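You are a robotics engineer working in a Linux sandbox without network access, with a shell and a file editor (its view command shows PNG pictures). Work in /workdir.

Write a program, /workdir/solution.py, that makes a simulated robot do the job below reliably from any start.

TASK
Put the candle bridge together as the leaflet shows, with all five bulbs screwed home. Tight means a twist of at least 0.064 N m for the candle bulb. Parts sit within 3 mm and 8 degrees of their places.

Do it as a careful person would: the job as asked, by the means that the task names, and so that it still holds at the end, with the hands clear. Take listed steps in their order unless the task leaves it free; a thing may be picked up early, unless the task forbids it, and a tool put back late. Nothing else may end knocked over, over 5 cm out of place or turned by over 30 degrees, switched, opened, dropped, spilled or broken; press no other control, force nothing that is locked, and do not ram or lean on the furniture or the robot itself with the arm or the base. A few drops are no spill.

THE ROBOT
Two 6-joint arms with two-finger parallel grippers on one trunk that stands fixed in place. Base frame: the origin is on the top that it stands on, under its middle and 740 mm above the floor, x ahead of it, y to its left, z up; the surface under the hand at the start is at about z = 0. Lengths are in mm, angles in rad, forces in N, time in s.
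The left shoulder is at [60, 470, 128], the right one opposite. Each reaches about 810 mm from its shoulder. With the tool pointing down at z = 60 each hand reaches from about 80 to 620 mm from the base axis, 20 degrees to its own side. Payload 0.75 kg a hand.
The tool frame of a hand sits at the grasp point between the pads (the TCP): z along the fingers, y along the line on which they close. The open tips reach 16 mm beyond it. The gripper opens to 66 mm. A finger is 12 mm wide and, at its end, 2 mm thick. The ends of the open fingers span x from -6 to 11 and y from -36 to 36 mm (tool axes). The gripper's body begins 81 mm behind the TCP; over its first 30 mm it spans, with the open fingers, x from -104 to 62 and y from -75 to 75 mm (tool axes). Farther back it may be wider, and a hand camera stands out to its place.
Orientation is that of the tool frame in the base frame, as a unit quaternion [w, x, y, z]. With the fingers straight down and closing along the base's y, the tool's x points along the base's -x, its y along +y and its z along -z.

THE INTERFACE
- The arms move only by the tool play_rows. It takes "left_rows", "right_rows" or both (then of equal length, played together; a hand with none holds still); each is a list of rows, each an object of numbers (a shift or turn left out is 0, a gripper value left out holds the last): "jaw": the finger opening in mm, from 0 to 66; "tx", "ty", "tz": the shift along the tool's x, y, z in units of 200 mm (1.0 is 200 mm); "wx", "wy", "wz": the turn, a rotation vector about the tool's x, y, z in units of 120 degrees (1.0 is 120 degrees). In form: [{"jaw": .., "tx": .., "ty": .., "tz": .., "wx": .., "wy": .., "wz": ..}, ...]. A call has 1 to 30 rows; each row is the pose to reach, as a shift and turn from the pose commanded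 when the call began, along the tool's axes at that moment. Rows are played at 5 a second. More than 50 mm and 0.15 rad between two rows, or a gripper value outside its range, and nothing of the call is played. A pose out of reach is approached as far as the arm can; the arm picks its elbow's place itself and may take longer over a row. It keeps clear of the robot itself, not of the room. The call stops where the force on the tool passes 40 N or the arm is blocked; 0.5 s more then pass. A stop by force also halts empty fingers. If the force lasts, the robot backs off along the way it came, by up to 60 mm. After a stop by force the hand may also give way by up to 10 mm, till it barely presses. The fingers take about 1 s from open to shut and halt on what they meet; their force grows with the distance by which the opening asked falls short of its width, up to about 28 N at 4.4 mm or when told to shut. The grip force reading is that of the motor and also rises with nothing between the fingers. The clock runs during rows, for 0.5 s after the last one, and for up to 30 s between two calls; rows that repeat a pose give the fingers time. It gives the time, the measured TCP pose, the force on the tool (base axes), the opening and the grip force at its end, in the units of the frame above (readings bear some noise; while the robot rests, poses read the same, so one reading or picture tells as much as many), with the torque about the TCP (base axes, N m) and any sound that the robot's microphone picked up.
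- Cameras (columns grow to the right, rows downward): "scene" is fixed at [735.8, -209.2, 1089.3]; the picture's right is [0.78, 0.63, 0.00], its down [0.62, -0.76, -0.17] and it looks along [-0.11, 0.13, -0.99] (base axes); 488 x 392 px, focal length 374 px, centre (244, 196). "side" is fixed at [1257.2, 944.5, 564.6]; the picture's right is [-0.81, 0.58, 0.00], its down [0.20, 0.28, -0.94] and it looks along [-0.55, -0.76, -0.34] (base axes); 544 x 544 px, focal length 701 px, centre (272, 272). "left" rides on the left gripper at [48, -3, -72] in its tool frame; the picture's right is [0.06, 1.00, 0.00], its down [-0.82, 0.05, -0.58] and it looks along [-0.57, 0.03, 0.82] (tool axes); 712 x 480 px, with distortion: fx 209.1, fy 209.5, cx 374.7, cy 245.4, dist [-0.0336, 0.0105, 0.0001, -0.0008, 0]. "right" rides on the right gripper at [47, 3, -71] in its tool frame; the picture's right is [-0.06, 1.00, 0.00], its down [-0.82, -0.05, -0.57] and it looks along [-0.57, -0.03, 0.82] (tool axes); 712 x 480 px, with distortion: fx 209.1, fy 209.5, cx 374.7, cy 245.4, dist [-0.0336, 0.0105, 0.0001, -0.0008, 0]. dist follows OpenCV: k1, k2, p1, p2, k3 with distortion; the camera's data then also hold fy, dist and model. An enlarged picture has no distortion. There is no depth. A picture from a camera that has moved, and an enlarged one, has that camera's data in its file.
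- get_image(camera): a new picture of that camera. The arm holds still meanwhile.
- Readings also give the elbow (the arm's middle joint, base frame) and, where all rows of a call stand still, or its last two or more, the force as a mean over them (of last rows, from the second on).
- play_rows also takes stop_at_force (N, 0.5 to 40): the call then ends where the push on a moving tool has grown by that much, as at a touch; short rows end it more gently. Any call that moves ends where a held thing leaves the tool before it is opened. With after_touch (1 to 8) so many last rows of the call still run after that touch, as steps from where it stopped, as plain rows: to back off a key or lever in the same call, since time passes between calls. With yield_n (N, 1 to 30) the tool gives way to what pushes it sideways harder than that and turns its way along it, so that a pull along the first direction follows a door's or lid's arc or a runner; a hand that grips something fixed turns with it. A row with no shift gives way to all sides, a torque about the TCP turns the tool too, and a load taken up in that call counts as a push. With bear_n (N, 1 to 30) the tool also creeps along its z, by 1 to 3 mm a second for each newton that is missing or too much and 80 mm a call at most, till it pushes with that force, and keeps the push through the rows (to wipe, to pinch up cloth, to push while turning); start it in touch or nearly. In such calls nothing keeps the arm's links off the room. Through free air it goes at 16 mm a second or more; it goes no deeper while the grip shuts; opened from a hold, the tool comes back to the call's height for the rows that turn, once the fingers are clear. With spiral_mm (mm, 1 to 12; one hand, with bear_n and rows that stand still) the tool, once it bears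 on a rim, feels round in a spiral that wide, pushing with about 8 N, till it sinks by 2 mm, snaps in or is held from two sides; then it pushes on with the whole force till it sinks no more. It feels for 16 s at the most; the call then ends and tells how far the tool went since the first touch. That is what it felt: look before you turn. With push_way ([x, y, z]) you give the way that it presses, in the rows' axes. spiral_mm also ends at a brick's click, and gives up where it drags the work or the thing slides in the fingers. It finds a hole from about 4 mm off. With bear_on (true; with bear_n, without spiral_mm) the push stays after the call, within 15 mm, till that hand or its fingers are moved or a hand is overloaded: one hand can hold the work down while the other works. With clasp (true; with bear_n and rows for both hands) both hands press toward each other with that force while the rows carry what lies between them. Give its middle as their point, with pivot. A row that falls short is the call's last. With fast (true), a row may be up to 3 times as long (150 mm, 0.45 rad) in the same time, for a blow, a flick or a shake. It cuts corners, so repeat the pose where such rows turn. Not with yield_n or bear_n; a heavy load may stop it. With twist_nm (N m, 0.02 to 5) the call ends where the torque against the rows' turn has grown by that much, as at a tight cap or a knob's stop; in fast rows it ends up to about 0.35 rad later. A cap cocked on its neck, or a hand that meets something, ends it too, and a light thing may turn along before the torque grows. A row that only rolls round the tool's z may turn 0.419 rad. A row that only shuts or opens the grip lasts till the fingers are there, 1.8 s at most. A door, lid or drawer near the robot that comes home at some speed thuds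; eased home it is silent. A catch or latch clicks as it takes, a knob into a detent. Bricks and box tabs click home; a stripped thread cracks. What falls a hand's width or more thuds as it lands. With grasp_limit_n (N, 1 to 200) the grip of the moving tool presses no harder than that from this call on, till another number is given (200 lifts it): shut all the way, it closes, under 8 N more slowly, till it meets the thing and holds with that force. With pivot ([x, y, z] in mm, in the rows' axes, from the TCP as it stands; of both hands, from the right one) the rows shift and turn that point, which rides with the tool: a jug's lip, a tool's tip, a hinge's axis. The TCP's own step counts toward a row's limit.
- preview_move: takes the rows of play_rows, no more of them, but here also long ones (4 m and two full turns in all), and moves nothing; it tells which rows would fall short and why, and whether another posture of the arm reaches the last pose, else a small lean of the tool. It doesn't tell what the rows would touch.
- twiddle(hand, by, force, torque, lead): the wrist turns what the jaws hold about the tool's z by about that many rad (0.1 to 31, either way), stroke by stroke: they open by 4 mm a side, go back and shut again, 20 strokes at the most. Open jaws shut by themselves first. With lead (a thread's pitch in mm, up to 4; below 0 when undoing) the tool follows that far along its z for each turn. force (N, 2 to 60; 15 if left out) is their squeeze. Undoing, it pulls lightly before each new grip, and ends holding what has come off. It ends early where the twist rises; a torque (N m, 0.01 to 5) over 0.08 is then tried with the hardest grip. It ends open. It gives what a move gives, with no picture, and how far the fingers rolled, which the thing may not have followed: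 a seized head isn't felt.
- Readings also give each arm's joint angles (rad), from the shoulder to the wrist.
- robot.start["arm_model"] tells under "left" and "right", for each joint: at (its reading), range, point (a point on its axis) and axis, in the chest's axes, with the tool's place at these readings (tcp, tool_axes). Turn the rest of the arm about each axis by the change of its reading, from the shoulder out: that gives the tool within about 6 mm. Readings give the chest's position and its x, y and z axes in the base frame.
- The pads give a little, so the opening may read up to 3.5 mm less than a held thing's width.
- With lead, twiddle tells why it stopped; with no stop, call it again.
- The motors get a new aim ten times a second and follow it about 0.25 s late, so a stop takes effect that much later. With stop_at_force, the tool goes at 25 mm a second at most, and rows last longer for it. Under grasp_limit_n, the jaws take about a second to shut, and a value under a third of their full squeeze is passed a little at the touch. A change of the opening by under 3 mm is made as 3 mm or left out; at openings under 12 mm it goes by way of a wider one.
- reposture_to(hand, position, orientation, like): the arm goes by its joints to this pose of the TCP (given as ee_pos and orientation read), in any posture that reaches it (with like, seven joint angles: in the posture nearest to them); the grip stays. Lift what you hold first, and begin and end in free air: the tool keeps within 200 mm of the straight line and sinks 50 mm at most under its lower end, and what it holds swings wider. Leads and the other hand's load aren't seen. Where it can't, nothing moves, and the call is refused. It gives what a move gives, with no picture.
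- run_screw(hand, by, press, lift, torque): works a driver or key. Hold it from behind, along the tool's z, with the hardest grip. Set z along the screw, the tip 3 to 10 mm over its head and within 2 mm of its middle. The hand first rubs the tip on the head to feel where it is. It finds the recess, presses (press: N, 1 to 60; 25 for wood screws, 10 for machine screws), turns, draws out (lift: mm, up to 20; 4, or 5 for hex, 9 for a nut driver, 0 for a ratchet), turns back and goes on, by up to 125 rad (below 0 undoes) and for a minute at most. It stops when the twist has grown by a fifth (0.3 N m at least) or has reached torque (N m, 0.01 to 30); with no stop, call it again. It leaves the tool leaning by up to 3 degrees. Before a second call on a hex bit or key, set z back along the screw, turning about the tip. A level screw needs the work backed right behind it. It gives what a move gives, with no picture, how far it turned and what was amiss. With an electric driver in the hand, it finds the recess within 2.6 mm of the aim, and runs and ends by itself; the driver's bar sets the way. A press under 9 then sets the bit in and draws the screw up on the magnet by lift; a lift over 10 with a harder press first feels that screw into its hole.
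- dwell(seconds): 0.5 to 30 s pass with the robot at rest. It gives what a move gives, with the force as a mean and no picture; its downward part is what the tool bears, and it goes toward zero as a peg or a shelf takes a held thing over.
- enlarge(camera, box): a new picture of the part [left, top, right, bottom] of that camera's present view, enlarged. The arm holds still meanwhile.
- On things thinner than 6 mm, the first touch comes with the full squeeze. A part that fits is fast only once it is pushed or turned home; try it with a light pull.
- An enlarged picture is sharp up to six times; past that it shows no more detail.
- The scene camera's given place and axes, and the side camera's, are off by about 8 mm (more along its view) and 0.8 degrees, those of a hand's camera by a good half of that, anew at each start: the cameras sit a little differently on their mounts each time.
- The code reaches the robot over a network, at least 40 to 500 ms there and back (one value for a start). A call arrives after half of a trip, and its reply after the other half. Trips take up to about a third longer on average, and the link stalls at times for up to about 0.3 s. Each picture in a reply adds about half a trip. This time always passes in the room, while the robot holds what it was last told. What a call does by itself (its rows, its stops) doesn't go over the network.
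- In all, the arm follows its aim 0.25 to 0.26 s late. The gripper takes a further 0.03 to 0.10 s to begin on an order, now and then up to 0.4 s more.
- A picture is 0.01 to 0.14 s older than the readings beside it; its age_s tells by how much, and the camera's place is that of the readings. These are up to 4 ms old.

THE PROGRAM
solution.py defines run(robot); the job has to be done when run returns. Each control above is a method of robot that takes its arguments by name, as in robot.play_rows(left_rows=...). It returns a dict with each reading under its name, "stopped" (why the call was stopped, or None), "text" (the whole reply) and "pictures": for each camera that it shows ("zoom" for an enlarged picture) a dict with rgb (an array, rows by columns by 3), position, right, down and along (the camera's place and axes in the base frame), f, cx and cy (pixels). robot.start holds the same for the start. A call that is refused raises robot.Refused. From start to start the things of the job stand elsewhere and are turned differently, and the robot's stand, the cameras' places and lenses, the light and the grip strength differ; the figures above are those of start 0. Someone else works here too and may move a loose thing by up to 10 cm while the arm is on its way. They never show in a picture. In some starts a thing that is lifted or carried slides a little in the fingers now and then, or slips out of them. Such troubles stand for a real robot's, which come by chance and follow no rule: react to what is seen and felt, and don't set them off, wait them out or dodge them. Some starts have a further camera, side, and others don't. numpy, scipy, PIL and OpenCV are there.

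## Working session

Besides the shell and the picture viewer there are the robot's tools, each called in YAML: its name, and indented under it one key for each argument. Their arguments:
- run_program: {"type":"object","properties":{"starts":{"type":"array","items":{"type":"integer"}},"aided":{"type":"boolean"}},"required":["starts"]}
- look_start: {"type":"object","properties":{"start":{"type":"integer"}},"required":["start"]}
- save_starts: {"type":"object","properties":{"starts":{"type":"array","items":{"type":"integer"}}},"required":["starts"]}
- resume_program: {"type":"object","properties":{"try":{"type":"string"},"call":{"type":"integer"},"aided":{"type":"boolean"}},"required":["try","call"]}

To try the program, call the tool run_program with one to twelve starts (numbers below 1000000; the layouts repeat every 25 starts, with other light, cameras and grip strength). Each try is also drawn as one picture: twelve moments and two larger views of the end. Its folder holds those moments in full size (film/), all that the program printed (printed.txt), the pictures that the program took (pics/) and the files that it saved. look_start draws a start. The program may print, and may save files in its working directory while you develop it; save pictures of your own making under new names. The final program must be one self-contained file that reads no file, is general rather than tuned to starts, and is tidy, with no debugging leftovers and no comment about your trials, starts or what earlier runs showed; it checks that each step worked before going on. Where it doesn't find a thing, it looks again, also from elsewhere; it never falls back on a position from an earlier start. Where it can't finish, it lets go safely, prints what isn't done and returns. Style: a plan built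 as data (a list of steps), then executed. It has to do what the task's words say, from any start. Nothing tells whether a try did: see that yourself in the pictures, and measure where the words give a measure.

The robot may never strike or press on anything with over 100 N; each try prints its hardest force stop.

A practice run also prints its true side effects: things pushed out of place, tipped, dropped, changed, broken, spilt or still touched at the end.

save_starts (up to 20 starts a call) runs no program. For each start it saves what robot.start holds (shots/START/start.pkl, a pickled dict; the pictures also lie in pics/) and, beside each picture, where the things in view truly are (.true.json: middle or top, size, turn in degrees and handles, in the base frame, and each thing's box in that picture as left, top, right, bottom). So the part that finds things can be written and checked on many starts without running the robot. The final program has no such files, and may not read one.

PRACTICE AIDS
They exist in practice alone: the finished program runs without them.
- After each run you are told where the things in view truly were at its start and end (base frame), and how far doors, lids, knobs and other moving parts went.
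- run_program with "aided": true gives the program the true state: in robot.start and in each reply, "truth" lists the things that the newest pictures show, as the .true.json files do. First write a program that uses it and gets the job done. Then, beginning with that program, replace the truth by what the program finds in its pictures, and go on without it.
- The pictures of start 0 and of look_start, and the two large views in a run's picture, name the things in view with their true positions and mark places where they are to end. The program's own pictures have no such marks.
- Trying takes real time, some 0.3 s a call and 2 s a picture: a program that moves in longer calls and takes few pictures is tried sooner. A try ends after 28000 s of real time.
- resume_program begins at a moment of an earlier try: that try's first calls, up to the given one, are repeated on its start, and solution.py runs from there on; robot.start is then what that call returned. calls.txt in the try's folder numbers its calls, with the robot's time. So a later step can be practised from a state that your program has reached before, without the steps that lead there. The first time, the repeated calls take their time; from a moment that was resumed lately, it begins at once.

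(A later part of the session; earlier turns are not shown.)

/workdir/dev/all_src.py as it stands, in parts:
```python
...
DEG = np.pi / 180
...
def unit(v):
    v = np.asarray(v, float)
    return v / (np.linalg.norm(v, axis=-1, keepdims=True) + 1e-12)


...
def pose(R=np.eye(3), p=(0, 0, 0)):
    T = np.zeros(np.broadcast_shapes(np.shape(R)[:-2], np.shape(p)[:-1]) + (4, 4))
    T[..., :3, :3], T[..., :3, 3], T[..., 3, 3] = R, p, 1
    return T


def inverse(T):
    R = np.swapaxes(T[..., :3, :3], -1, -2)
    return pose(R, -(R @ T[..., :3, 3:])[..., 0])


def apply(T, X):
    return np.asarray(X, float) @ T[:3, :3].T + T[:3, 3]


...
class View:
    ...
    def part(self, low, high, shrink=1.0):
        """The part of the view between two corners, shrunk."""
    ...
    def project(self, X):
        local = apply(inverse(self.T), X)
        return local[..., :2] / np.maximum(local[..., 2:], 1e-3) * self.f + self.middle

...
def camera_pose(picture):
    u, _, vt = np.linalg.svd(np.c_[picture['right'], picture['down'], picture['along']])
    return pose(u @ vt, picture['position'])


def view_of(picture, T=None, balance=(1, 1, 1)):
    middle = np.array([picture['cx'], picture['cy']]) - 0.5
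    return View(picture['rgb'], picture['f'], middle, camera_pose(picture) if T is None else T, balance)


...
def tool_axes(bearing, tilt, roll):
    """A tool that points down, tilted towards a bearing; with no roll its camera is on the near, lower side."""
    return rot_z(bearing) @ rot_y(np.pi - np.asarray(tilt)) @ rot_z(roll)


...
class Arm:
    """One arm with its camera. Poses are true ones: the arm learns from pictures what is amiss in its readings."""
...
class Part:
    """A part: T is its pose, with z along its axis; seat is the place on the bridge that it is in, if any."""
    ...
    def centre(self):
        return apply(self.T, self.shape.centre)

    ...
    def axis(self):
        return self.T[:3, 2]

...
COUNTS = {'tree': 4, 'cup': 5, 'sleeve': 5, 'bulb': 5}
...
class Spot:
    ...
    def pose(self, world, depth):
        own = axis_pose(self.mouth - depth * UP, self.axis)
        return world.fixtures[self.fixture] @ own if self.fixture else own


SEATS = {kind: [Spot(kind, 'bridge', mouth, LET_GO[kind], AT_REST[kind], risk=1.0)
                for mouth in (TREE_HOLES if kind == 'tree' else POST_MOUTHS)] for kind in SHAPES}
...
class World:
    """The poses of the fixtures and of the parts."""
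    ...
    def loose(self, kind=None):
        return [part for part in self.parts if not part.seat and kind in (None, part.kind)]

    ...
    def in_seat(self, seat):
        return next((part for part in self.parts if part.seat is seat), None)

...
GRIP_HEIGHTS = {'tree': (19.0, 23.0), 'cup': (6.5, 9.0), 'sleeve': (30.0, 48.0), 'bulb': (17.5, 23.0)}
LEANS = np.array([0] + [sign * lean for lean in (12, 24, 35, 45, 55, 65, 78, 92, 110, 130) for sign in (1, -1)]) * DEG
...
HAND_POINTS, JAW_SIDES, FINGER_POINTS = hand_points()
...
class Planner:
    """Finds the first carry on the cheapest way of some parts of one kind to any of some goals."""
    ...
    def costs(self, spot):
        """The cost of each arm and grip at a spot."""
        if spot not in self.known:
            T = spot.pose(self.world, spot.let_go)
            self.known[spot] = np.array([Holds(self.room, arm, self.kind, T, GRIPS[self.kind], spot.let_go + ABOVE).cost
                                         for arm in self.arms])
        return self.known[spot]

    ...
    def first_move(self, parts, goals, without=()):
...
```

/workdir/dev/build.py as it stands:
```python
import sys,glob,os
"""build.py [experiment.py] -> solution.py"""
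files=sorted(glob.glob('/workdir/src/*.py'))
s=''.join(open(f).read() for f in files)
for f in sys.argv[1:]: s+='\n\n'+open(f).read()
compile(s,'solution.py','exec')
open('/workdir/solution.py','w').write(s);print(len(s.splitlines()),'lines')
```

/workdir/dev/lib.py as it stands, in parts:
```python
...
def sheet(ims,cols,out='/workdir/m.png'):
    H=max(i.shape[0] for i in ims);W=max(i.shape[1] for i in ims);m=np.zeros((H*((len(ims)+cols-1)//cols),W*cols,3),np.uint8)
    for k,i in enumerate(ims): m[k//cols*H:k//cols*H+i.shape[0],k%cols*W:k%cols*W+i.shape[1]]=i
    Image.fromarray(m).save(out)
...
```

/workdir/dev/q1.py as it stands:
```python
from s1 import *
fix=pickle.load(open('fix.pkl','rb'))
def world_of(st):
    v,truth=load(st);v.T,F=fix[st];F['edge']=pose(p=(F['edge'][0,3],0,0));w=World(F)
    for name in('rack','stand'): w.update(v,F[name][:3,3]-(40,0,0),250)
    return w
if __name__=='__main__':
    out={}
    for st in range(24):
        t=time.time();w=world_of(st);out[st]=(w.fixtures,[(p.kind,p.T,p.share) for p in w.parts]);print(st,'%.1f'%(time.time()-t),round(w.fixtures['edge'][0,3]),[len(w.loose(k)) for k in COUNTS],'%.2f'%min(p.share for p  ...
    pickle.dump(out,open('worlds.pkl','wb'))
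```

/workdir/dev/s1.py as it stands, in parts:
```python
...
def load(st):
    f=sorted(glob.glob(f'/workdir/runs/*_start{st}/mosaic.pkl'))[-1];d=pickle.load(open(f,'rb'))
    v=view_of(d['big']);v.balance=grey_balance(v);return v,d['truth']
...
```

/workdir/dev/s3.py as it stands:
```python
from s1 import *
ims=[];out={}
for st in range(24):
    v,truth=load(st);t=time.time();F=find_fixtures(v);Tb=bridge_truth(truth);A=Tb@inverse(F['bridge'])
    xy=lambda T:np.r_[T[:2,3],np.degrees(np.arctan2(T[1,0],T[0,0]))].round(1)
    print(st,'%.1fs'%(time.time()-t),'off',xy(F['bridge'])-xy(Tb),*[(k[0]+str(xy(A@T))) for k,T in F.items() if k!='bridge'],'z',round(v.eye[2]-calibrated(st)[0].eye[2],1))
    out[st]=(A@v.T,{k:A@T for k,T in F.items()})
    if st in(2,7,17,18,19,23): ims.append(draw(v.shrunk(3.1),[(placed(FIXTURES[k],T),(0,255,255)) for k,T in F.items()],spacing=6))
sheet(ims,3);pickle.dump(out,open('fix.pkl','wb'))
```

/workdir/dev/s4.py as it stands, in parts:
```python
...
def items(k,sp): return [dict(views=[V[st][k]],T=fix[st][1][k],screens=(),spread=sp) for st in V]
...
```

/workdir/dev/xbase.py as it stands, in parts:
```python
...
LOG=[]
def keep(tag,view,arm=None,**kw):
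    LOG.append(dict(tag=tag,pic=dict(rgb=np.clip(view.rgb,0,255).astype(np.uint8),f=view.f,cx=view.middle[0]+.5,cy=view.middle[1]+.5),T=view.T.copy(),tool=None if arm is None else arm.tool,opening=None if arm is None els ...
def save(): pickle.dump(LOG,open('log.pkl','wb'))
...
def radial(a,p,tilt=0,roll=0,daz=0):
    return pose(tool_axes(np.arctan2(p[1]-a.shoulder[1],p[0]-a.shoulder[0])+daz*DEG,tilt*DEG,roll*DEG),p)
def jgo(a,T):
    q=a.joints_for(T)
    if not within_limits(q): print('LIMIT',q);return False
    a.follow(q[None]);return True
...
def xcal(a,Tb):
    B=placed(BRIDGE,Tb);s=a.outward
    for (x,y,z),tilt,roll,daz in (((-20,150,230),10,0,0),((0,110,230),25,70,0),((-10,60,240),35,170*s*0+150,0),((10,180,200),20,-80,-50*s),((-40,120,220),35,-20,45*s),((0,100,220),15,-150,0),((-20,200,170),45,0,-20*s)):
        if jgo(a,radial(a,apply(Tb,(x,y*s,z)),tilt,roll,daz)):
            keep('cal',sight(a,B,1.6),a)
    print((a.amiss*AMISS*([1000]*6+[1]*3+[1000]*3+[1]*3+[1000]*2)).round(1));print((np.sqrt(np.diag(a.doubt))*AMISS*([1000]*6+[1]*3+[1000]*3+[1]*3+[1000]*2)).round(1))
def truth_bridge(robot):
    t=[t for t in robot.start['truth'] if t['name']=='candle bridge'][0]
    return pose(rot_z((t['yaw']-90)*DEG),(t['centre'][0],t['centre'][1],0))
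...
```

```bash
cd /workdir; cat dev/xbase.py dev/x5.py dev/x2.py dev/x3.py dev/x4.py dev/s7.py; ls runs; ls runs/016_start12
```

```text
import pickle, time
np.set_printoptions(precision=2,suppress=True,linewidth=170)
LOG=[]
def keep(tag,view,arm=None,**kw):
    LOG.append(dict(tag=tag,pic=dict(rgb=np.clip(view.rgb,0,255).astype(np.uint8),f=view.f,cx=view.middle[0]+.5,cy=view.middle[1]+.5),T=view.T.copy(),tool=None if arm is None else arm.tool,opening=None if arm is None else arm.opening,side=None if arm is None else arm.side,**kw))
def save(): pickle.dump(LOG,open('log.pkl','wb'))
def rough_fingers(T,w):
    return [(Hull([(x,s*(w/2+y),z) for x,y,z in [(-8,-1,17),(13,-1,17),(-8,4,17),(13,4,17),(-25,-1,-75),(25,-1,-75),(-25,55,-70),(25,55,-70),(-20,60,-45),(22,60,-45)]]),T) for s in(-1,1)]
def radial(a,p,tilt=0,roll=0,daz=0):
    return pose(tool_axes(np.arctan2(p[1]-a.shoulder[1],p[0]-a.shoulder[0])+daz*DEG,tilt*DEG,roll*DEG),p)
def jgo(a,T):
    q=a.joints_for(T)
    if not within_limits(q): print('LIMIT',q);return False
    a.follow(q[None]);return True
def sight(a,B,zoom=2,at=None,extra=(),verbose=True):
    v=a.look(zoom,at);T0=v.T.copy()
    f=fit_edges([v],B,v.eye.copy(),a.camera_spread()*1.2,rough_fingers(a.tool,a.opening)+list(extra))
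    v.T=inverse(f.moved(pose()))@v.T
    f=fit_edges([v],B,v.eye.copy(),spread_of(4,.02),rough_fingers(v.T@inverse(a.mount),a.opening)+list(extra),search=False)
    v.T=inverse(f.moved(pose()))@v.T;d=twist_between(T0,v.T)
    if f.found>.5: a.learn(v.T,f.cov)
    if verbose: print('sight',a.side,'%.2f'%f.found,f.count,d[:3],d[3:]/DEG)
    return v
def xcal(a,Tb):
    B=placed(BRIDGE,Tb);s=a.outward
    for (x,y,z),tilt,roll,daz in (((-20,150,230),10,0,0),((0,110,230),25,70,0),((-10,60,240),35,170*s*0+150,0),((10,180,200),20,-80,-50*s),((-40,120,220),35,-20,45*s),((0,100,220),15,-150,0),((-20,200,170),45,0,-20*s)):
        if jgo(a,radial(a,apply(Tb,(x,y*s,z)),tilt,roll,daz)):
            keep('cal',sight(a,B,1.6),a)
    print((a.amiss*AMISS*([1000]*6+[1]*3+[1000]*3+[1]*3+[1000]*2)).round(1));print((np.sqrt(np.diag(a.doubt))*AMISS*([1000]*6+[1]*3+[1000]*3+[1]*3+[1000]*2)).round(1))
def truth_bridge(robot):
    t=[t for t in robot.start['truth'] if t['name']=='candle bridge'][0]
    return pose(rot_z((t['yaw']-90)*DEG),(t['centre'][0],t['centre'][1],0))
def fixed_look(robot,cam,T,at,zoom):
    p=robot.start['pictures'][cam];size=np.array(p['rgb'].shape[1::-1],float);l=apply(inverse(T),at);c=np.array([p['cx'],p['cy']])+p['f']*l[:2]/l[2]
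    c=np.clip(c-size/zoom/2,0,size-size/zoom)
    return View(robot.enlarge(camera=cam,box=[int(round(x)) for x in (*c,*(c+size/zoom))])['pictures']['zoom'],T)
rough_fingers=fingers
def fitpart(v,kind,T,spread,screens,search=True):
    sh=SHAPES[kind];f=fit_edges([v],[(sh,T)],apply(T,sh.centre),spread,screens,search=search,blur=1.3);return f.moved(T),f
def grasp_pose(Tp,h,R,zp=11): return pose(R,apply(Tp,(0,0,h))-R@[4.5,0,zp])
def rd(a,tag=''):
    r=a.reply;s=a.side;print(tag,'t%.0f'%r['t'],'F',r[s+'_force'],'Tq',r[s+'_torque'],'open',r[s+'_opening'],r[s+'_gripper_force'],r['stopped'] or '', [l for l in r['text'].split('\n') if 'sound' in l.lower() or 'hear' in l.lower()])
def inhand(a,kind,G,tag):
    T=a.tool@G;v=a.look(3,apply(T,SHAPES[kind].centre*.6));T=a.tool@G
    T2,f=fitpart(v,kind,T,spread_of(2,.08),fingers(a.tool,a.opening));G2=inverse(a.tool)@T2
    print(tag,'inhand %.2f'%f.found,f.count,'foot',G2[:3,3],'axis',G2[:3,2]*57.3,'sd',np.sqrt(np.diag(f.cov))*[1,1,1,57,57,57]);keep(tag,v,a,kind=kind,part=T2);return G2
def xpick(a,kind,foot,h,tilt,roll,force=200,daz=0,axis=UP):
    Tp=axis_pose(foot,axis);R=radial(a,foot,tilt,roll,daz)[:3,:3];w=SHAPES[kind].r*2+14
    a.jaw=float(w);T=grasp_pose(Tp,h,R)
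    jgo(a,shifted(T,(0,0,150)));jgo(a,shifted(T,-R[:,2]*60))
    v=a.look(3,apply(Tp,SHAPES[kind].centre));Tp,f=fitpart(v,kind,Tp,spread_of((4,4,.7),.01),fingers(a.tool,a.opening));keep('pre',v,a,kind=kind,part=Tp)
    print(kind,'seen',Tp[:3,3],'%.2f'%f.found)
    T=grasp_pose(Tp,h,R);a.settle(shifted(T,-R[:,2]*25));print('miss',a.settle(T))
    t0=a.tool;a.grip(0,force);rd(a,'grip');print('moved by grip',twist_between(t0,a.tool)[:3])
    G=inverse(a.tool)@Tp;print('expected foot',G[:3,3],G[:3,2]*57.3)
    a.slide(shifted(a.tool,(0,0,30)),10);rd(a,'lift');G=inhand(a,kind,G,'lifted');a.slide(shifted(a.tool,(0,0,190-a.tool[2,3])));return G
def aligned(a,G,foot,R):
    R=turn(turn_onto(R@G[:3,2],UP))@R;return pose(R,foot-R@G[:3,3])
def xplace(a,kind,G,mouth,R,depth,B,off=(0,0,0),high=210):
    mouth=np.array(mouth)
    T=aligned(a,G,mouth+[0,0,15],R);jgo(a,shifted(T,(0,0,max(high-T[2,3],20))));a.slide(T)
    G=inhand(a,kind,G,'over');keep('w',sight(a,B,1.6,mouth,[(SHAPES[kind],a.tool@G)]),a)
    T=aligned(a,G,mouth+[0,0,3]+off,R);print('miss',a.settle(T,(.6,.6,1.5),G[:3,3],10));rd(a,'above')
    for d in depth:
        a.slide(aligned(a,G,mouth+[0,0,-d]+off,R),4,touching=True);rd(a,'down %d %s'%(d,apply(a.tool,G[:3,3])-mouth))
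    return inhand(a,kind,G,'in')
def xrelease(a,kind,G,B):
    Tp=a.tool@G;a.grip(SHAPES[kind].r*2+12);a.slide(shifted(a.tool,-a.tool[:3,2]*45+[0,0,10]),10)
    keep('after',a.look(3,Tp[:3,3]),a);a.slide(shifted(a.tool,(0,0,max(10,220-a.tool[2,3]))))
def ckpt(robot,name,**things):
    arms=[a for a in things.values() if isinstance(a,Arm)]
    for a in arms: a.robot=None
    pickle.dump(things,open(name+'.pkl','wb'))
    for a in arms: a.robot=robot
    print('CKPT',name,'t',arms[0].reply['t'])
def extra(r):
    return [l for l in r['text'].split('\n') if not any(l.startswith(k) for k in('t:','left_','right_','chest','left joints','right joints'))]
def strokes(a,top,n,force,span=2.4,parts=3,press=1.0,hh=18):
    for k in range(n):
        a.grip(30)
        q=a.q.copy();q[5]=-span/2;a.play(np.linspace(a.q,q,int(abs(a.q[5]-q[5])/.14)+2)[1:])
        v=a.look(4,top+[0,0,15]);Tp,f=fitpart(v,'bulb',pose(p=top-[0,0,7]),spread_of((.5,.5,4),.015),fingers(a.tool,a.opening))
        print('stroke',k,'force',force,'depth',Tp[:3,3]-top,'tilt',Tp[:2,2]*57,'%.2f'%f.found)
        T=grasp_pose(pose(p=np.r_[top[:2],Tp[2,3]]),hh,turn(turn_onto(a.tool[:3,2],-UP))@a.tool[:3,:3]);a.settle(T)
        a.grip(0,force);T0=a.tool
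        for j in range(parts):
            P=np.array([nudged(T0,np.r_[0,0,-press-.3*s,0,0,-s],top) for s in np.linspace(j*span/parts,(j+1)*span/parts,8)[1:]])
            a.play(a.joints_for(P),touching=True);r=a.reply
            print('    lag5 %.1f'%((a.q-a.command)[5]*1000),'Tq',r['left_torque'],'F',r['left_force'],r['left_opening'],r['left_gripper_force'],(a.tool[:3,3]-P[-1][:3,3]).round(1),extra(r))
import sys,types
def register():
    m=types.ModuleType('sol');sys.modules['sol']=m
    for k,c in list(globals().items()):
        if isinstance(c,type) and c.__module__ in(__name__,'builtins','__main__') and k[0].isupper(): c.__module__='sol';setattr(m,k,c)
register()
def restore(robot,path):
    d=pickle.load(open(path,'rb'))
    for a in d.values():
        if isinstance(a,Arm): a.robot=robot
    return d
def run(robot):
    L,R=Arm(robot,'left'),Arm(robot,'right')
    for a in (L,R): jgo(a,radial(a,(260,660*a.outward,290)))
    p=robot.get_image(camera='scene')['pictures']['scene'];v=view_of(p);H,W=p['rgb'].shape[:2];Z=4
    X=np.array([(x,y,z) for x in np.arange(180,760,25) for y in np.arange(-620,600,25) for z in (0,60)]);uv=v.project(X);uv=uv[v.contains(uv,0)]
    big=cv2.resize(p['rgb'],None,fx=Z,fy=Z,interpolation=cv2.INTER_CUBIC);n=0
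    for i,j in np.unique((uv/(W/Z,H/Z)).astype(int),axis=0):
        z=robot.enlarge(camera='scene',box=[int(i*W/Z),int(j*H/Z),int((i+1)*W/Z),int((j+1)*H/Z)])['pictures']['zoom'];big[j*H:(j+1)*H,i*W:(i+1)*W]=z['rgb'];n+=1
    p=dict(p);pickle.dump(dict(small=p,big=dict(p,rgb=big,f=p['f']*Z,cx=p['cx']*Z,cy=p['cy']*Z),truth=robot.start['truth']),open('mosaic.pkl','wb'))
def run(robot):
    L,R=Arm(robot,'left'),Arm(robot,'right');Tb=truth_bridge(robot);B=placed(BRIDGE,Tb)
    for a in (L,R): jgo(a,radial(a,(300,600*a.outward,260)))
    try:
        xcal(L,Tb)
        G=xpick(L,'tree',np.array([561,294,8.]),21,0,0)
        hole=apply(Tb,TREE_HOLES[3]);G=xplace(L,'tree',G,hole,tool_axes(np.pi,0,0) if 0 else tool_axes(0,0,0),(2,6,12),B);xrelease(L,'tree',G,B)
        G=xpick(L,'bulb',np.array([534.,368.5,10]),17,0,0,15)
        top=apply(Tb,POST_FEET[4]+[0,0,POST_HEIGHT]);G=xplace(L,'bulb',G,top,tool_axes(-.6,0,0),(2,6,9),B)
        for k in range(4):
            L.read(robot.twiddle(hand='left',by=3.1,force=15,lead=1.8));L.command=L.q-SAG;print(L.reply['text'][:500].split('t:')[0]);rd(L,'tw');print(L.tool[:3,3])
            keep('tw',L.look(4,top+[0,0,15]),L)
        L.jaw=30.;L.slide(shifted(L.tool,(0,0,70)));keep('after',L.look(3,top),L)
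        jgo(L,radial(L,(300,600,260)))
        xcal(R,Tb)
        G=xpick(R,'cup',np.array([423,-284,12.]),7.5,20,0)
        top=apply(Tb,POST_FEET[0]+[0,0,POST_HEIGHT]);G=xplace(R,'cup',G,top,radial(R,top,20)[:3,:3],(3,10),B);xrelease(R,'cup',G,B)
        G=xpick(R,'sleeve',np.array([423,-350,12.]),48,35,0)
        G=xplace(R,'sleeve',G,top,radial(R,top,35)[:3,:3],(3,10,40),B);xrelease(R,'sleeve',G,B)
    finally: save()
def run(robot):
    L,R=Arm(robot,'left'),Arm(robot,'right');Tb=truth_bridge(robot);B=placed(BRIDGE,Tb)
    try:
        xcal(L,Tb)
        G=xpick(L,'bulb',np.array([531.3,365.7,10]),17,0,0,15)
        top=apply(Tb,POST_FEET[4]+[0,0,POST_HEIGHT]);G=xplace(L,'bulb',G,top,tool_axes(-.6,0,0),(2,6),B)
        L.grip(0,15);ckpt(robot,'c1',L=L,top=top,G=G)
        strokes(L,top,9,8)
        L.grip(30);ckpt(robot,'c2',L=L,top=top,G=G)
    finally: save()
def run(robot):
    d=restore(robot,'/workdir/runs/013_start0/c2.pkl');a=d['L'];top=d['top']+[-1.3,-.5,0]
    for force in (8,12,18,200,200):
        a.grip(30);q=a.q.copy();q[5]=-1.5;a.play(np.linspace(a.q,q,int(abs(a.q[5]-q[5])/.14)+2)[1:])
        v=a.look(4,top+[0,0,15]);Tp,f=fitpart(v,'bulb',pose(p=top-[0,0,9]),spread_of((1,1,2),.015),fingers(a.tool,a.opening))
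        print('force',force,'depth',Tp[:3,3]-top,'%.2f'%f.found)
        R=turn(turn_onto(a.tool[:3,2],-UP))@a.tool[:3,:3];a.settle(pose(R,Tp[:3,3]+[0,0,28]-R@[0,.7,0]))
        a.grip(0,force)
        for j in range(4):
            a.send(a.command+np.outer([.15,.3,.45,.45,.45],np.eye(6)[5]));r=a.reply
            print('    Tq',r['left_torque'],'F',r['left_force'],r['left_opening'],r['left_gripper_force'],extra(r))
    a.grip(30)
    v=a.look(4,top+[0,0,15]);Tp,f=fitpart(v,'bulb',pose(p=top-[0,0,9]),spread_of((1,1,2),.015),fingers(a.tool,a.opening));print('depth',Tp[:3,3]-top)
    r=robot.twiddle(hand='left',by=1.0,force=15,torque=0.08,lead=1.8);print(extra(r),r['t']-a.reply['t'])
from s1 import *
fix=pickle.load(open('fix.pkl','rb'));KIND={'drip cup':'cup','candle sleeve':'sleeve','wooden tree':'tree','candle bulb':'bulb'}
COL={'tree':(255,0,255),'cup':(0,0,255),'sleeve':(0,255,0),'bulb':(255,0,0)}
def survey(st):
    v,truth=load(st);v.T,F=fix[st];ter=Terrain(F);fx=[s for k in('bridge','rack','stand') for s in placed(FIXTURES[k],F[k])];lf=placed(FIXTURES['leaflet'],F['leaflet'])
    parts=[];evs=[]
    for name in('rack','stand'):
        c=F[name][:3,3]-(30,0,0);ev=Evidence(v.around(c,270,.9),ter,fx,lf);ev.explain(parts)
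        likely=[Part(k,F['stand']@pose(p=p-(0,0,12 if k=='tree' else 10))) for k in STAND_HOLES for p in STAND_HOLES[k]] if name=='stand' else []
        parts+=ev.find(c,270,likely);evs.append(ev)
    return v,truth,F,parts,evs
if __name__=='__main__':
    ims=[];res={}
    for st in map(int,sys.argv[1:]):
        t=time.time();v,truth,F,parts,evs=survey(st);s='%d %.1fs '%(st,time.time()-t);res[st]=[(p.kind,p.T,p.score) for p in parts]
        for k,n in(('tree',4),('cup',5),('sleeve',5),('bulb',5)):
            P=sorted([p for p in parts if p.kind==k],key=lambda p:-p.share);s+=k[0]+':'+','.join('%.2f'%p.share for p in P[n-1:n])+'|'+','.join('%.2f'%p.share for p in P[n:n+1])+(' FEW' if len(P)<n else '')+' '
        for t in truth:
            if t['name'] in KIND:
                p=min([p for p in parts if p.kind==KIND[t['name']]],key=lambda p:dist(p.centre,t['centre']));tl=np.degrees(np.arccos(p.axis[2]))
                if dist(p.centre,t['centre'])>5 or abs(tl-t['tilt'])>12: s+='\n    %s %s t%d got %s t%d s%d'%(p.kind,np.int_(t['centre']),t['tilt'],(p.centre-t['centre']).round(),tl,p.score)
        print(s,flush=True)
        if len(sys.argv)<8:
          for ev in evs:
            im=draw(ev.view,[([p.solid],COL[p.kind]) for p in parts],1,spacing=3,text=str(st))
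            for p in parts: cv2.putText(im,'%d'%p.score,tuple(np.int_(ev.view.project(p.centre)+(14,-10))),0,.4,(0,255,255),1)
            ims.append(cv2.resize(im[40:-40,40:-40],None,fx=.75,fy=.75,interpolation=cv2.INTER_AREA))
    if ims: sheet(ims,4)
    else: pickle.dump(res,open('parts.pkl','wb'))
003_start4
004_start0
005_start0
006_start0
007_start0
007_start6
007_start8
008_start0
009_start0
010_start0
011_start0
012_start0
013_start0
014_start0
015_start0
015_start1
015_start10
015_start11
015_start2
015_start3
015_start4
015_start5
015_start6
015_start7
015_start8
015_start9
016_start12
016_start13
016_start14
016_start15
016_start16
016_start17
016_start18
016_start19
016_start20
016_start21
016_start22
016_start23
calls.txt
film
film.png
mosaic.pkl
pics
printed.txt
solution.py
```

```bash
cd /workdir/dev; sed -i "s/for k,T in F.items()\],spacing=6/for k,T in F.items() if k!='edge'],spacing=6/" s3.py; python3 s3.py | cut -c1-200; python3 q1.py
```

```text
0 1.1s off [-15.7   8.6  -0. ] r[ 515.2 -334.4    0. ] s[530.3 330.4  -1.7] l[254.5  28.5  -1.5] e[730.   -8.6   0. ] z -0.3
1 1.1s off [-17.5   3.    0.1] r[ 514.8 -334.3   -0.1] s[515.7 325.   -0.1] l[295.5  19.2   3.2] e[732.   -3.4  -0.1] z -3.7
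2 1.1s off [ 4.1 -5.6  0.8] r[ 515.3 -434.4    0.2] s[514.3 224.8   0. ] l[287.9 -60.5 -10.8] e[731.2   1.8  -0.8] z -1.1
3 1.1s off [ 4.2 -3.2  0.3] r[ 512.6 -335.1   -0.2] s[516.1 323.7  -0.5] l[286.6 -26.6   3.4] e[731.    1.9  -0.3] z -2.3
4 1.1s off [ 10.5 -19.7   0.7] r[ 515.6 -434.     0.1] s[510.1 240.9  -1.6] l[306.7 -22.    4.9] e[731.2  16.2  -0.7] z -1.6
5 1.1s off [ -6.2 -12.1   0.8] r[ 511.9 -334.7   -0.4] s[517.8 324.2  -0.7] l[287.7 113.8   5.2] e[731.1   8.2  -0.8] z -3.3
6 1.1s off [-18.   -3.2   0.3] r[ 515.  -334.7   -0.1] s[514.9 325.    0.1] l[319.3  12.1  10.9] e[732.    1.7  -0.3] z -1.3
7 1.1s off [-13.2  10.1  -0.9] r[ 515.5 -435.     0.2] s[514.4 244.3  -0.8] l[261.7 -70.   -1.5] e[729.5  -6.1   0.9] z -0.9
8 1.0s off [-7.8 -6.6 -0.2] r[ 514.9 -334.4    0.1] s[515.1 339.7  -0.3] l[297.5 -84.3  -2. ] e[730.    7.8   0.2] z -1.3
9 1.0s off [-13.2  -7.7  -0.4] r[ 525.7 -332.4    2.3] s[515.  325.3   0. ] l[278.3  69.8  -3.4] e[728.9   9.8   0.4] z -0.5
10 1.1s off [14.   3.9 -0.5] r[ 464.9 -384.3    0.1] s[453.7 302.6   2.9] l[260.8  37.8  -0.7] e[679.6  -1.5   0.5] z -3.1
11 1.1s off [-3.9 13.5  0.2] r[ 463.5 -385.    -0. ] s[465.3 274.   -0.3] l[268.   44.9   0.4] e[680.2 -14.5  -0.2] z -4.2
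12 0.8s off [-2.6 22.7 -0.2] r[ 514.8 -334.5    0.1] s[514.8 324.8  -0.1] l[285.6 100.6   5.9] e[730.1 -22.    0.2] z -2.5
13 0.8s off [-6.4 -4.  -0. ] r[ 525.  -338.3   -1.2] s[514.  330.4  -0.2] l[283.4  49.1  -1. ] e[730.    4.1   0. ] z -2.3
14 0.8s off [ 0.3 -3.9 -0. ] r[ 515.  -334.3    0. ] s[515.2 324.7  -0. ] l[262.4 -55.   -2.1] e[730.   4.   0.] z -0.1
15 0.8s off [10.7  3.5 -0.2] r[ 517.2 -338.1    0.3] s[513.8 324.4   0.2] l[304.3  68.6  -8.3] e[729.   -2.6   0.2] z -1.4
16 0.8s off [-13.8  -2.2   0.1] r[ 513.  -334.4   -0.2] s[516.6 324.5  -0.5] l[285.3 -10.8  -5.1] e[731.    1.6  -0.1] z -1.7
17 0.7s off [13.9  6.1 -0.1] r[ 520.5 -329.7   -2.9] s[515.7 326.   -0.1] l[334.7  24.6   5.1] e[732.   -5.6   0.1] z -2.8
18 0.8s off [  4.4 -10.5   0.1] r[ 514.5 -335.1    0.2] s[514.4 324.2  -0. ] l[322.4 -17.2 -12.2] e[730.   10.   -0.1] z -1.6
19 0.8s off [ 16.5 -23.8  -0.5] r[ 514.9 -335.3    0. ] s[515.7 351.4  -5.2] l[278.  -52.8   3.6] e[729.7  26.4   0.5] z -0.1
20 0.8s off [-3.3 21.7 -0.6] r[ 515.2 -335.    -0.2] s[515.5 325.1  -0. ] l[270.9  22.5   1.4] e[730.2 -19.1   0.6] z 0.1
21 0.7s off [-2.  -7.6  0.2] r[ 525.5 -329.9   -0.1] s[529.6 338.7  -3.8] l[281.7  68.1  -7.3] e[731.    6.7  -0.2] z -1.1
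22 0.8s off [ -6.5 -13.5   0.4] r[ 516.7 -335.     0.3] s[513.3 324.6   0.3] l[276.5 -30.2  -3.7] e[729.2  11.3  -0.4] z -0.5
23 0.7s off [-2.8  9.7  0.1] r[ 512.  -435.1   -0.5] s[527.2 251.1   5. ] l[287.3   4.2  -0.2] e[729.2 -10.4  -0.1] z -0.1
0 2.1 730 [4, 5, 5, 5] 0.36; 1 2.4 732 [4, 5, 5, 5] 0.39; 2 2.1 731 [4, 5, 5, 5] 0.50; 3 2.2 731 [4, 5, 5, 5] 0.55; 4 2.1 731 [4, 5, 5, 5] 0.45; 5 1.6 731 [4, 5, 5, 5] 0.43; 6 1.9 732 [4, 5, 5, 5] 0.42; 7 2.2 730 [4, 5, 5, 5] 0.56; 8 2.1 730 [4, 5, 5, 5] 0.50; 9 1.4 729 [4, 5, 5, 5] 0.35; 10 1.5 680 [4, 5, 5, 5] 0.56; 11 1.6 680 [4, 5, 5, 5] 0.43; 12 1.9 730 [4, 5, 5, 5] 0.43; 13 2.1 730 [4, 4, 5, 5] 0.25; 14 2.3 730 [4, 5, 5, 5] 0.34; 15 2.5 729 [4, 5, 5, 5] 0.49; 16 2.4 731 [4, 5, 5, 5] 0.54; 17 1.4 732 [4, 5, 5, 5] 0.46; 18 1.6 730 [4, 5, 5, 5] 0.30; 19 1.5 730 [4, 5, 5, 5] 0.56; 20 1.7 730 [4, 5, 5, 5] 0.27; 21 2.0 731 [4, 5, 5, 5] 0.47; 22 1.6 729 [4, 5, 5, 5] 0.34; 23 1.5 729 [4, 5, 4, 5] 0.30; 
```

```bash
cd /workdir/dev; cat > q2.py <<'E'
from lib import *
worlds=pickle.load(open('worlds.pkl','rb'))
class Fake: pass
def setup(st):
    r=Fake();r.start=pickle.load(open(f'/workdir/shots/{st}/start.pkl','rb'))
    F,P=worlds[st];w=World(dict(F));w.parts=[Part(k,T) for k,T,s in P]
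    return w,[Arm(r,'left'),Arm(r,'right')]
def gname(kind,g): return 'h%d/%d'%(GRIP_HEIGHTS[kind][g//len(LEANS)],round(LEANS[g%len(LEANS)]/DEG))
if __name__=='__main__':
  for st in map(int,sys.argv[1:]):
    w,arms=setup(st);t=time.time();print('== start',st,'bridge',w.fixtures['bridge'][:2,3],round(np.degrees(np.arctan2(w.fixtures['bridge'][1,0],w.fixtures['bridge'][0,0])),1));n=0
    for kind in COUNTS:
        seats=SEATS[kind] if kind in('tree','bulb') else SEATS[kind][::-1];out=kind+': '
        for seat in seats:
            for k in range(5):
                if w.in_seat(seat) or not w.loose(kind): break
                m=Planner(w,arms,kind).first_move(w.loose(kind),[seat])
                if not m:
                    out+=' NONE'+str([(p.centre.round(),round(np.degrees(np.arccos(p.axis[2])))) for p in w.loose(kind)]);break
                n+=1;out+=' %s%d:%s>%s(%.1f)'%(m.arm.side[0],round(np.degrees(np.arccos(m.part.axis[2]))),gname(kind,m.grip),'S%d'%SEATS[kind].index(seat) if m.spot is seat else (m.spot.fixture or 'table')+str(np.int_(m.spot.mouth[:2])),m.cost)
                m.part.T=m.spot.pose(w,m.spot.at_rest);m.part.seat=seat if m.spot is seat else None
            out+=' |'
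        print(out)
    print('carries',n,'%.1fs'%(time.time()-t))
E
python3 q2.py 0 1 2
```

```text
== start 0 bridge [460.   0.] 0.0
tree:  l90:h19/130>table[333 -69](15.3) r90:h19/92>table[ 376 -520](9.2) r90:h23/45>S0(3.3) | l0:h23/55>table[586   9](21.9) l90:h19/-55>table[ 356 -110](13.3) r90:h19/65>table[ 376 -520](10.7) r90:h23/55>S1(4.8) | l0:h23/-35>S2(4.7) | l0:h23/35>S3(2.4) |
cup:  r27:h9/65>S4(5.0) | r36:h9/45>S3(2.8) | r0:h9/24>S2(2.5) | r0:h9/12>S1(2.2) | r0:h9/0>S0(2.2) |
sleeve:  r58:h48/65>S4(3.6) | r0:h48/45>S3(2.5) | r0:h48/35>S2(2.3) | r0:h48/24>S1(2.1) | r90:h48/55>S0(2.6) |
bulb:  l0:h23/35>bridge[-20   0](5.8) r0:h17/35>S0(2.2) | l0:h23/45>S1(2.8) | l0:h23/35>S2(2.7) | l0:h23/12>S3(3.1) | l90:h17/110>table[316  30](13.3) l90:h17/-78>S4(4.5) |
carries 26 14.2s
== start 1 bridge [460. -14.] -3.0
tree:  NONE[(array([484., 290.,  32.]), 0), (array([420., 290.,  32.]), 0), (array([583., 209.,  24.]), 0), (array([519., 246.,  24.]), 0)] | NONE[(array([484., 290.,  32.]), 0), (array([420., 290.,  32.]), 0), (array([583., 209.,  24.]), 0), (array([519., 246.,  24.]), 0)] | l0:h23/-45>S2(5.1) | l0:h23/0>S3(2.8) |
cup:  r6:h9/35>table[575 -30](8.5) l0:h9/45>S4(5.0) | r26:h9/35>S3(3.4) | r0:h9/24>S2(2.3) | r0:h9/12>S1(2.2) | r3:h9/0>S0(2.2) |
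sleeve:  r90:h48/55>S4(4.1) | r0:h48/45>S3(2.4) | r0:h48/35>S2(2.3) | r0:h48/12>S1(2.0) | r0:h48/0>S0(2.0) |
bulb:  l0:h23/65>S0(4.5) | l0:h17/45>S1(2.7) | l0:h23/35>S2(2.6) | l0:h17/24>S3(2.4) | l0:h17/0>S4(2.8) |
carries 18 9.9s
== start 2 bridge [464. -81.] 1.0
tree:  NONE[(array([418., 190.,  32.]), 0), (array([610., 190.,  32.]), 0), (array([482., 190.,  32.]), 0), (array([600., 115.,  24.]), 0)] | NONE[(array([418., 190.,  32.]), 0), (array([610., 190.,  32.]), 0), (array([482., 190.,  32.]), 0), (array([600., 115.,  24.]), 0)] | NONE[(array([418., 190.,  32.]), 0), (array([610., 190.,  32.]), 0), (array([482., 190.,  32.]), 0), (array([600., 115.,  24.]), 0)] | l0:h23/35>S3(3.1) |
cup:  r30:h6/45>S4(3.2) | r0:h9/24>S3(2.3) | r0:h9/12>S2(2.3) | r0:h9/0>S1(2.2) | r0:h9/0>S0(2.2) |
sleeve:  r0:h48/45>S4(2.4) | r0:h48/35>S3(2.2) | r0:h48/24>S2(2.1) | r0:h48/12>S1(2.0) | r0:h48/0>S0(2.0) |
bulb:  l0:h17/12>bridge[-20 165](5.4) r0:h17/45>S0(2.4) | l0:h23/12>bridge[-20 165](5.8) r0:h17/45>S1(2.4) | l90:h17/55>S2(2.8) | l0:h23/35>S3(2.6) | l0:h23/12>S4(2.4) |
carries 18 9.0s
```

```bash
cd /workdir/dev; cat > q3.py <<'E'
from q2 import *
for st in map(int,sys.argv[2:]):
    w,arms=setup(st);kind=sys.argv[1];P=Planner(w,arms,kind);print('== start',st,'bridge',w.fixtures['bridge'][:2,3],round(np.degrees(np.arctan2(w.fixtures['bridge'][1,0],w.fixtures['bridge'][0,0])),1))
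    for k,seat in enumerate(SEATS[kind]):
        c=P.costs(seat)
        for a in range(2): print(k,'LR'[a],' '.join('%s:%.1f'%(gname(kind,g),c[a,g]) for g in np.argsort(c[a])[:8] if c[a,g]<99))
E
python3 q3.py tree 0 2 10; python3 - <<'E'
import pickle,numpy as np
W=pickle.load(open('/workdir/dev/worlds.pkl','rb'))
for st,(F,P) in W.items():
    B=F['bridge'];print(st,B[:2,3].round(),round(np.degrees(np.arctan2(B[1,0],B[0,0])),1),end='; ')
E
```

```text
== start 0 bridge [460.   0.] 0.0
0 L 
0 R h23/0:0.2 h23/-35:0.2 h23/35:0.2 h23/45:0.3 h23/12:0.4 h23/-24:0.5 h19/0:0.6 h23/24:0.7
1 L 
1 R h23/55:1.4 h23/-45:1.8 h23/45:1.9 h23/65:2.1 h23/-35:2.4
2 L h23/55:1.4 h23/-35:1.7 h23/-45:1.9 h23/45:1.9 h23/65:2.6
2 R 
3 L h23/0:0.2 h23/35:0.2 h23/45:0.3 h23/12:0.4 h23/-24:0.5 h23/55:0.5 h19/0:0.6 h23/-35:0.6
3 R 
== start 2 bridge [464. -81.] 1.0
0 L 
0 R h23/-12:0.0 h23/0:0.0 h23/-24:0.1 h23/12:0.1 h23/-35:0.1 h23/24:0.2 h23/35:0.2 h23/-45:0.3
1 L 
1 R h23/55:0.7 h19/0:0.9 h23/0:0.9 h23/-35:0.9 h23/45:1.0 h23/-45:1.0 h23/65:1.2 h23/35:1.3
2 L 
2 R 
3 L h23/45:0.8 h23/35:0.9 h23/55:1.0 h23/-45:1.0 h23/-35:1.1 h23/-24:1.5 h23/24:1.8 h19/-24:2.3
3 R 
== start 10 bridge [410. -50.] -0.0
0 L 
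0 R h23/-12:0.0 h23/0:0.0 h23/-24:0.1 h23/12:0.1 h23/-35:0.1 h23/24:0.1 h23/35:0.2 h23/-45:0.2
1 L 
1 R h23/-24:0.2 h23/-35:0.2 h23/-12:0.2 h23/-45:0.3 h23/45:0.3 h23/55:0.4 h23/35:0.5 h23/0:0.6
2 L h23/55:0.9 h23/65:1.3 h23/-35:1.4 h23/45:1.4 h23/35:2.1 h23/-45:2.1
2 R h23/-45:1.6 h23/65:2.1 h23/45:2.5
3 L h23/0:0.1 h23/-24:0.1 h23/-35:0.2 h23/12:0.2 h23/35:0.2 h23/-12:0.4 h23/24:0.5 h19/0:0.6
3 R 
0 [460.   0.] 0.0; 1 [460. -14.] -3.0; 2 [464. -81.] 1.0; 3 [429.   9.] 5.0; 4 [432. -86.] 0.0; 5 [451.   3.] -2.0; 6 [460.   0.] 0.0; 7 [ 457. -106.] 2.0; 8 [460.   0.] 0.0; 9 [451.  -8.] -1.0; 10 [410. -50.] -0.0; 11 [388. -62.] -2.0; 12 [460.   0.] 0.0; 13 [460.   0.] 0.0; 14 [460.   0.] 0.0; 15 [441.   0.] -1.0; 16 [483.  -6.] 6.0; 17 [456.  15.] 5.0; 18 [456.  -8.] 4.0; 19 [448.  -6.] 1.0; 20 [460.   0.] -0.0; 21 [457.  -2.] 0.0; 22 [447.  -8.] 4.0; 23 [ 453. -100.] 1.0; 
```

```bash
cd /workdir; ls runs/00[4-9]_start0/pics | head -80; ls runs/012_start0/film; grep -l side runs/*/calls.txt
```

```text
runs/004_start0/pics:
000_left.json
000_left.png
000_right.json
000_right.png
000_scene.json
000_scene.png
000_side.json
000_side.png
007_right.json
007_right.png
008_zoom.json
008_zoom.png
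009_zoom.json
009_zoom.png
010_zoom.json
010_zoom.png
011_zoom.json
011_zoom.png
012_zoom.json
012_zoom.png
013_zoom.json
013_zoom.png
014_zoom.json
014_zoom.png
015_zoom.json
015_zoom.png
016_zoom.json
016_zoom.png
018_zoom.json
018_zoom.png
019_zoom.json
019_zoom.png
021_zoom.json
021_zoom.png
024_zoom.json
024_zoom.png
026_zoom.json
026_zoom.png
029_zoom.json
029_zoom.png
031_zoom.json
031_zoom.png
034_zoom.json
034_zoom.png
036_zoom.json
036_zoom.png
039_zoom.json
039_zoom.png
041_zoom.json
041_zoom.png

runs/005_start0/pics:
000_left.json
000_left.png
000_right.json
000_right.png
000_scene.json
000_scene.png
000_side.json
000_side.png

runs/006_start0/pics:
000_left.json
000_left.png
000_right.json
000_right.png
000_scene.json
000_scene.png
000_side.json
000_side.png

runs/007_start0/pics:
000_left.json
000_left.png
000_right.json
000_right.png
000_scene.json
000_scene.png
000_side.json
00_0s.png
01_7s.png
02_19s.png
03_24s.png
04_29s.png
05_36s.png
06_42s.png
07_48s.png
08_53s.png
09_59s.png
10_65s.png
11_67s.png
```

```bash
cd /workdir/dev; cat > x6.py <<'E'
def run(robot):
    L,R=Arm(robot,'left'),Arm(robot,'right');Tb=truth_bridge(robot)
    jgo(R,radial(R,(260,-660,290)));xcal(L,Tb);LOG.clear()
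    L.jaw=25.
    p=robot.start['pictures']['side'];size=np.array(p['rgb'].shape[1::-1],float);T=camera_pose(p)
    at=np.array([520,480,260.]);d=unit(T[:3,3]-at);b=np.arctan2(d[1],d[0])
    for roll,tilt in((0,0),(90,0),(180,0),(0,75)):
        jgo(L,pose(tool_axes(b,tilt*DEG,roll*DEG),at if not tilt else at+(60,40,80)))
        l=apply(inverse(T),apply(L.tool,(0,0,-80)));c=np.array([p['cx'],p['cy']])+p['f']*l[:2]/l[2];zoom=2.2
        c=np.clip(c-size/zoom/2,0,size-size/zoom)
        keep('side',view_of(robot.enlarge(camera='side',box=[int(round(x)) for x in (*c,*(c+size/zoom))])['pictures']['zoom']),L)
    save()
E
python3 build.py xbase.py x6.py
```

```text
1666 lines
```

run_program:
  starts: [0]
  aided: true

```text
start 0: the program ran to its end; ended at 66 s after 25 calls; force stops 0; side effects: none; picture: runs/017_start0/film.png
truly, at the start (base frame, mm): candle bridge middle [460.0, 0.0, 79.0], turned 90.0 degrees; drip cup middle [662.0, -250.0, 15.0], turned 31.0 degrees; candle sleeve middle [343.0, -444.0, 10.0], turned 150.0 degrees; drip cup middle [584.0, -248.0, 14.0], turned 147.0 degrees; candle sleeve middle [579.0, -375.0, 42.0], turned 90.0 degrees; drip cup middle [515.0, -300.0, 18.0], turned 90.0 degrees; candle sleeve middle [480.0, -230.0, 28.0], turned -3.0 degrees; drip cup middle [423.0, -284.0, 18.0], turned -152.0 degrees; candle sleeve middle [423.0, -350.0, 42.0], turned 176.0 degrees; drip cup middle [309.0, -228.0, 6.0], turned -8.0 degrees; candle sleeve middle [314.0, -366.0, 30.0], turned 178.0 degrees; wooden tree middle [582.0, 207.0, 24.0], turned 65.0 degrees; wooden tree middle [561.0, 294.0, 32.0], turned 88.0 degrees; wooden tree middle [532.0, 209.0, 9.0], turned -2.0 degrees; wooden tree middle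 [601.0, 244.0, 24.0], turned -101.0 degrees; candle bulb middle [642.0, 209.0, 9.0], turned 1.0 degrees
truly, at the end (base frame, mm): candle bridge middle [460.0, 0.0, 79.0], turned 90.0 degrees; drip cup middle [662.0, -250.0, 15.0], turned 31.0 degrees; candle sleeve middle [343.0, -444.0, 10.0], turned 150.0 degrees; drip cup middle [584.0, -248.0, 14.0], turned 147.0 degrees; candle sleeve middle [579.0, -375.0, 42.0], turned 90.0 degrees; drip cup middle [515.0, -300.0, 18.0], turned 90.0 degrees; candle sleeve middle [480.0, -230.0, 28.0], turned -3.0 degrees; drip cup middle [423.0, -284.0, 18.0], turned -152.0 degrees; candle sleeve middle [423.0, -350.0, 42.0], turned 176.0 degrees; drip cup middle [309.0, -228.0, 6.0], turned -8.0 degrees; candle sleeve middle [314.0, -366.0, 30.0], turned 178.0 degrees; wooden tree middle [582.0, 207.0, 24.0], turned 65.0 degrees; wooden tree middle [561.0, 294.0, 32.0], turned 88.0 degrees; wooden tree middle [532.0, 209.0, 9.0], turned -2.0 degrees; wooden tree middle [601.0, 244.0, 24.0], turned -101.0 degrees; candle bulb middle [642.0, 209.0, 9.0], turned 1.0 degrees
sight left 0.74 616 [-1.14 -0.18  1.59] [-2.63  1.43  1.91]
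sight left 0.78 640 [-0.72  1.49 -1.11] [ 0.07  0.3  -0.17]
sight left 0.77 520 [-1.58 -2.11  0.27] [ 0.3  -0.15  0.11]
sight left 0.79 681 [-0.55 -0.1  -0.38] [-0.1  -0.17  0.04]
sight left 0.73 473 [-0.23 -0.09 -0.51] [ 0.04 -0.39  0.19]
sight left 0.79 598 [-0.43  0.33 -0.26] [ 0.01 -0.06  0.02]
sight left 0.76 688 [ 0.5  -0.44  1.11] [ 0.17  0.06 -0.05]
[ 11.7   7.9  -2.  -40.7  -8.2 -26.6   0.7   0.1  -2.2   7.8  -7.3  -1.5  -1.6   2.1  -0.5  -1.5  -5.3]
[1.4 3.1 2.2 1.  1.1 6.  0.1 0.3 0.5 0.5 0.5 5.8 0.8 0.7 0.8 1.9 2.2]
```

```bash
cd /workdir/dev; cat > v6.py <<'E'
from s1 import *
L=pickle.load(open('../runs/017_start0/log.pkl','rb'));ims=[]
for e in L:
    v=view_of(e['pic'],e['T']);im=e['pic']['rgb'].copy();im=cv2.resize(im,None,fx=1.3,fy=1.3)
    X=apply(e['tool'],HAND_POINTS+np.outer(JAW_SIDES,(0,e['opening']/2,0)));uv=v.project(X)*1.3
    for u in uv: cv2.circle(im,tuple(np.int_(u)),2,(255,0,0),-1)
    ims.append(im)
sheet(ims,2)
E
python3 v6.py
```

```text
(no output)
```

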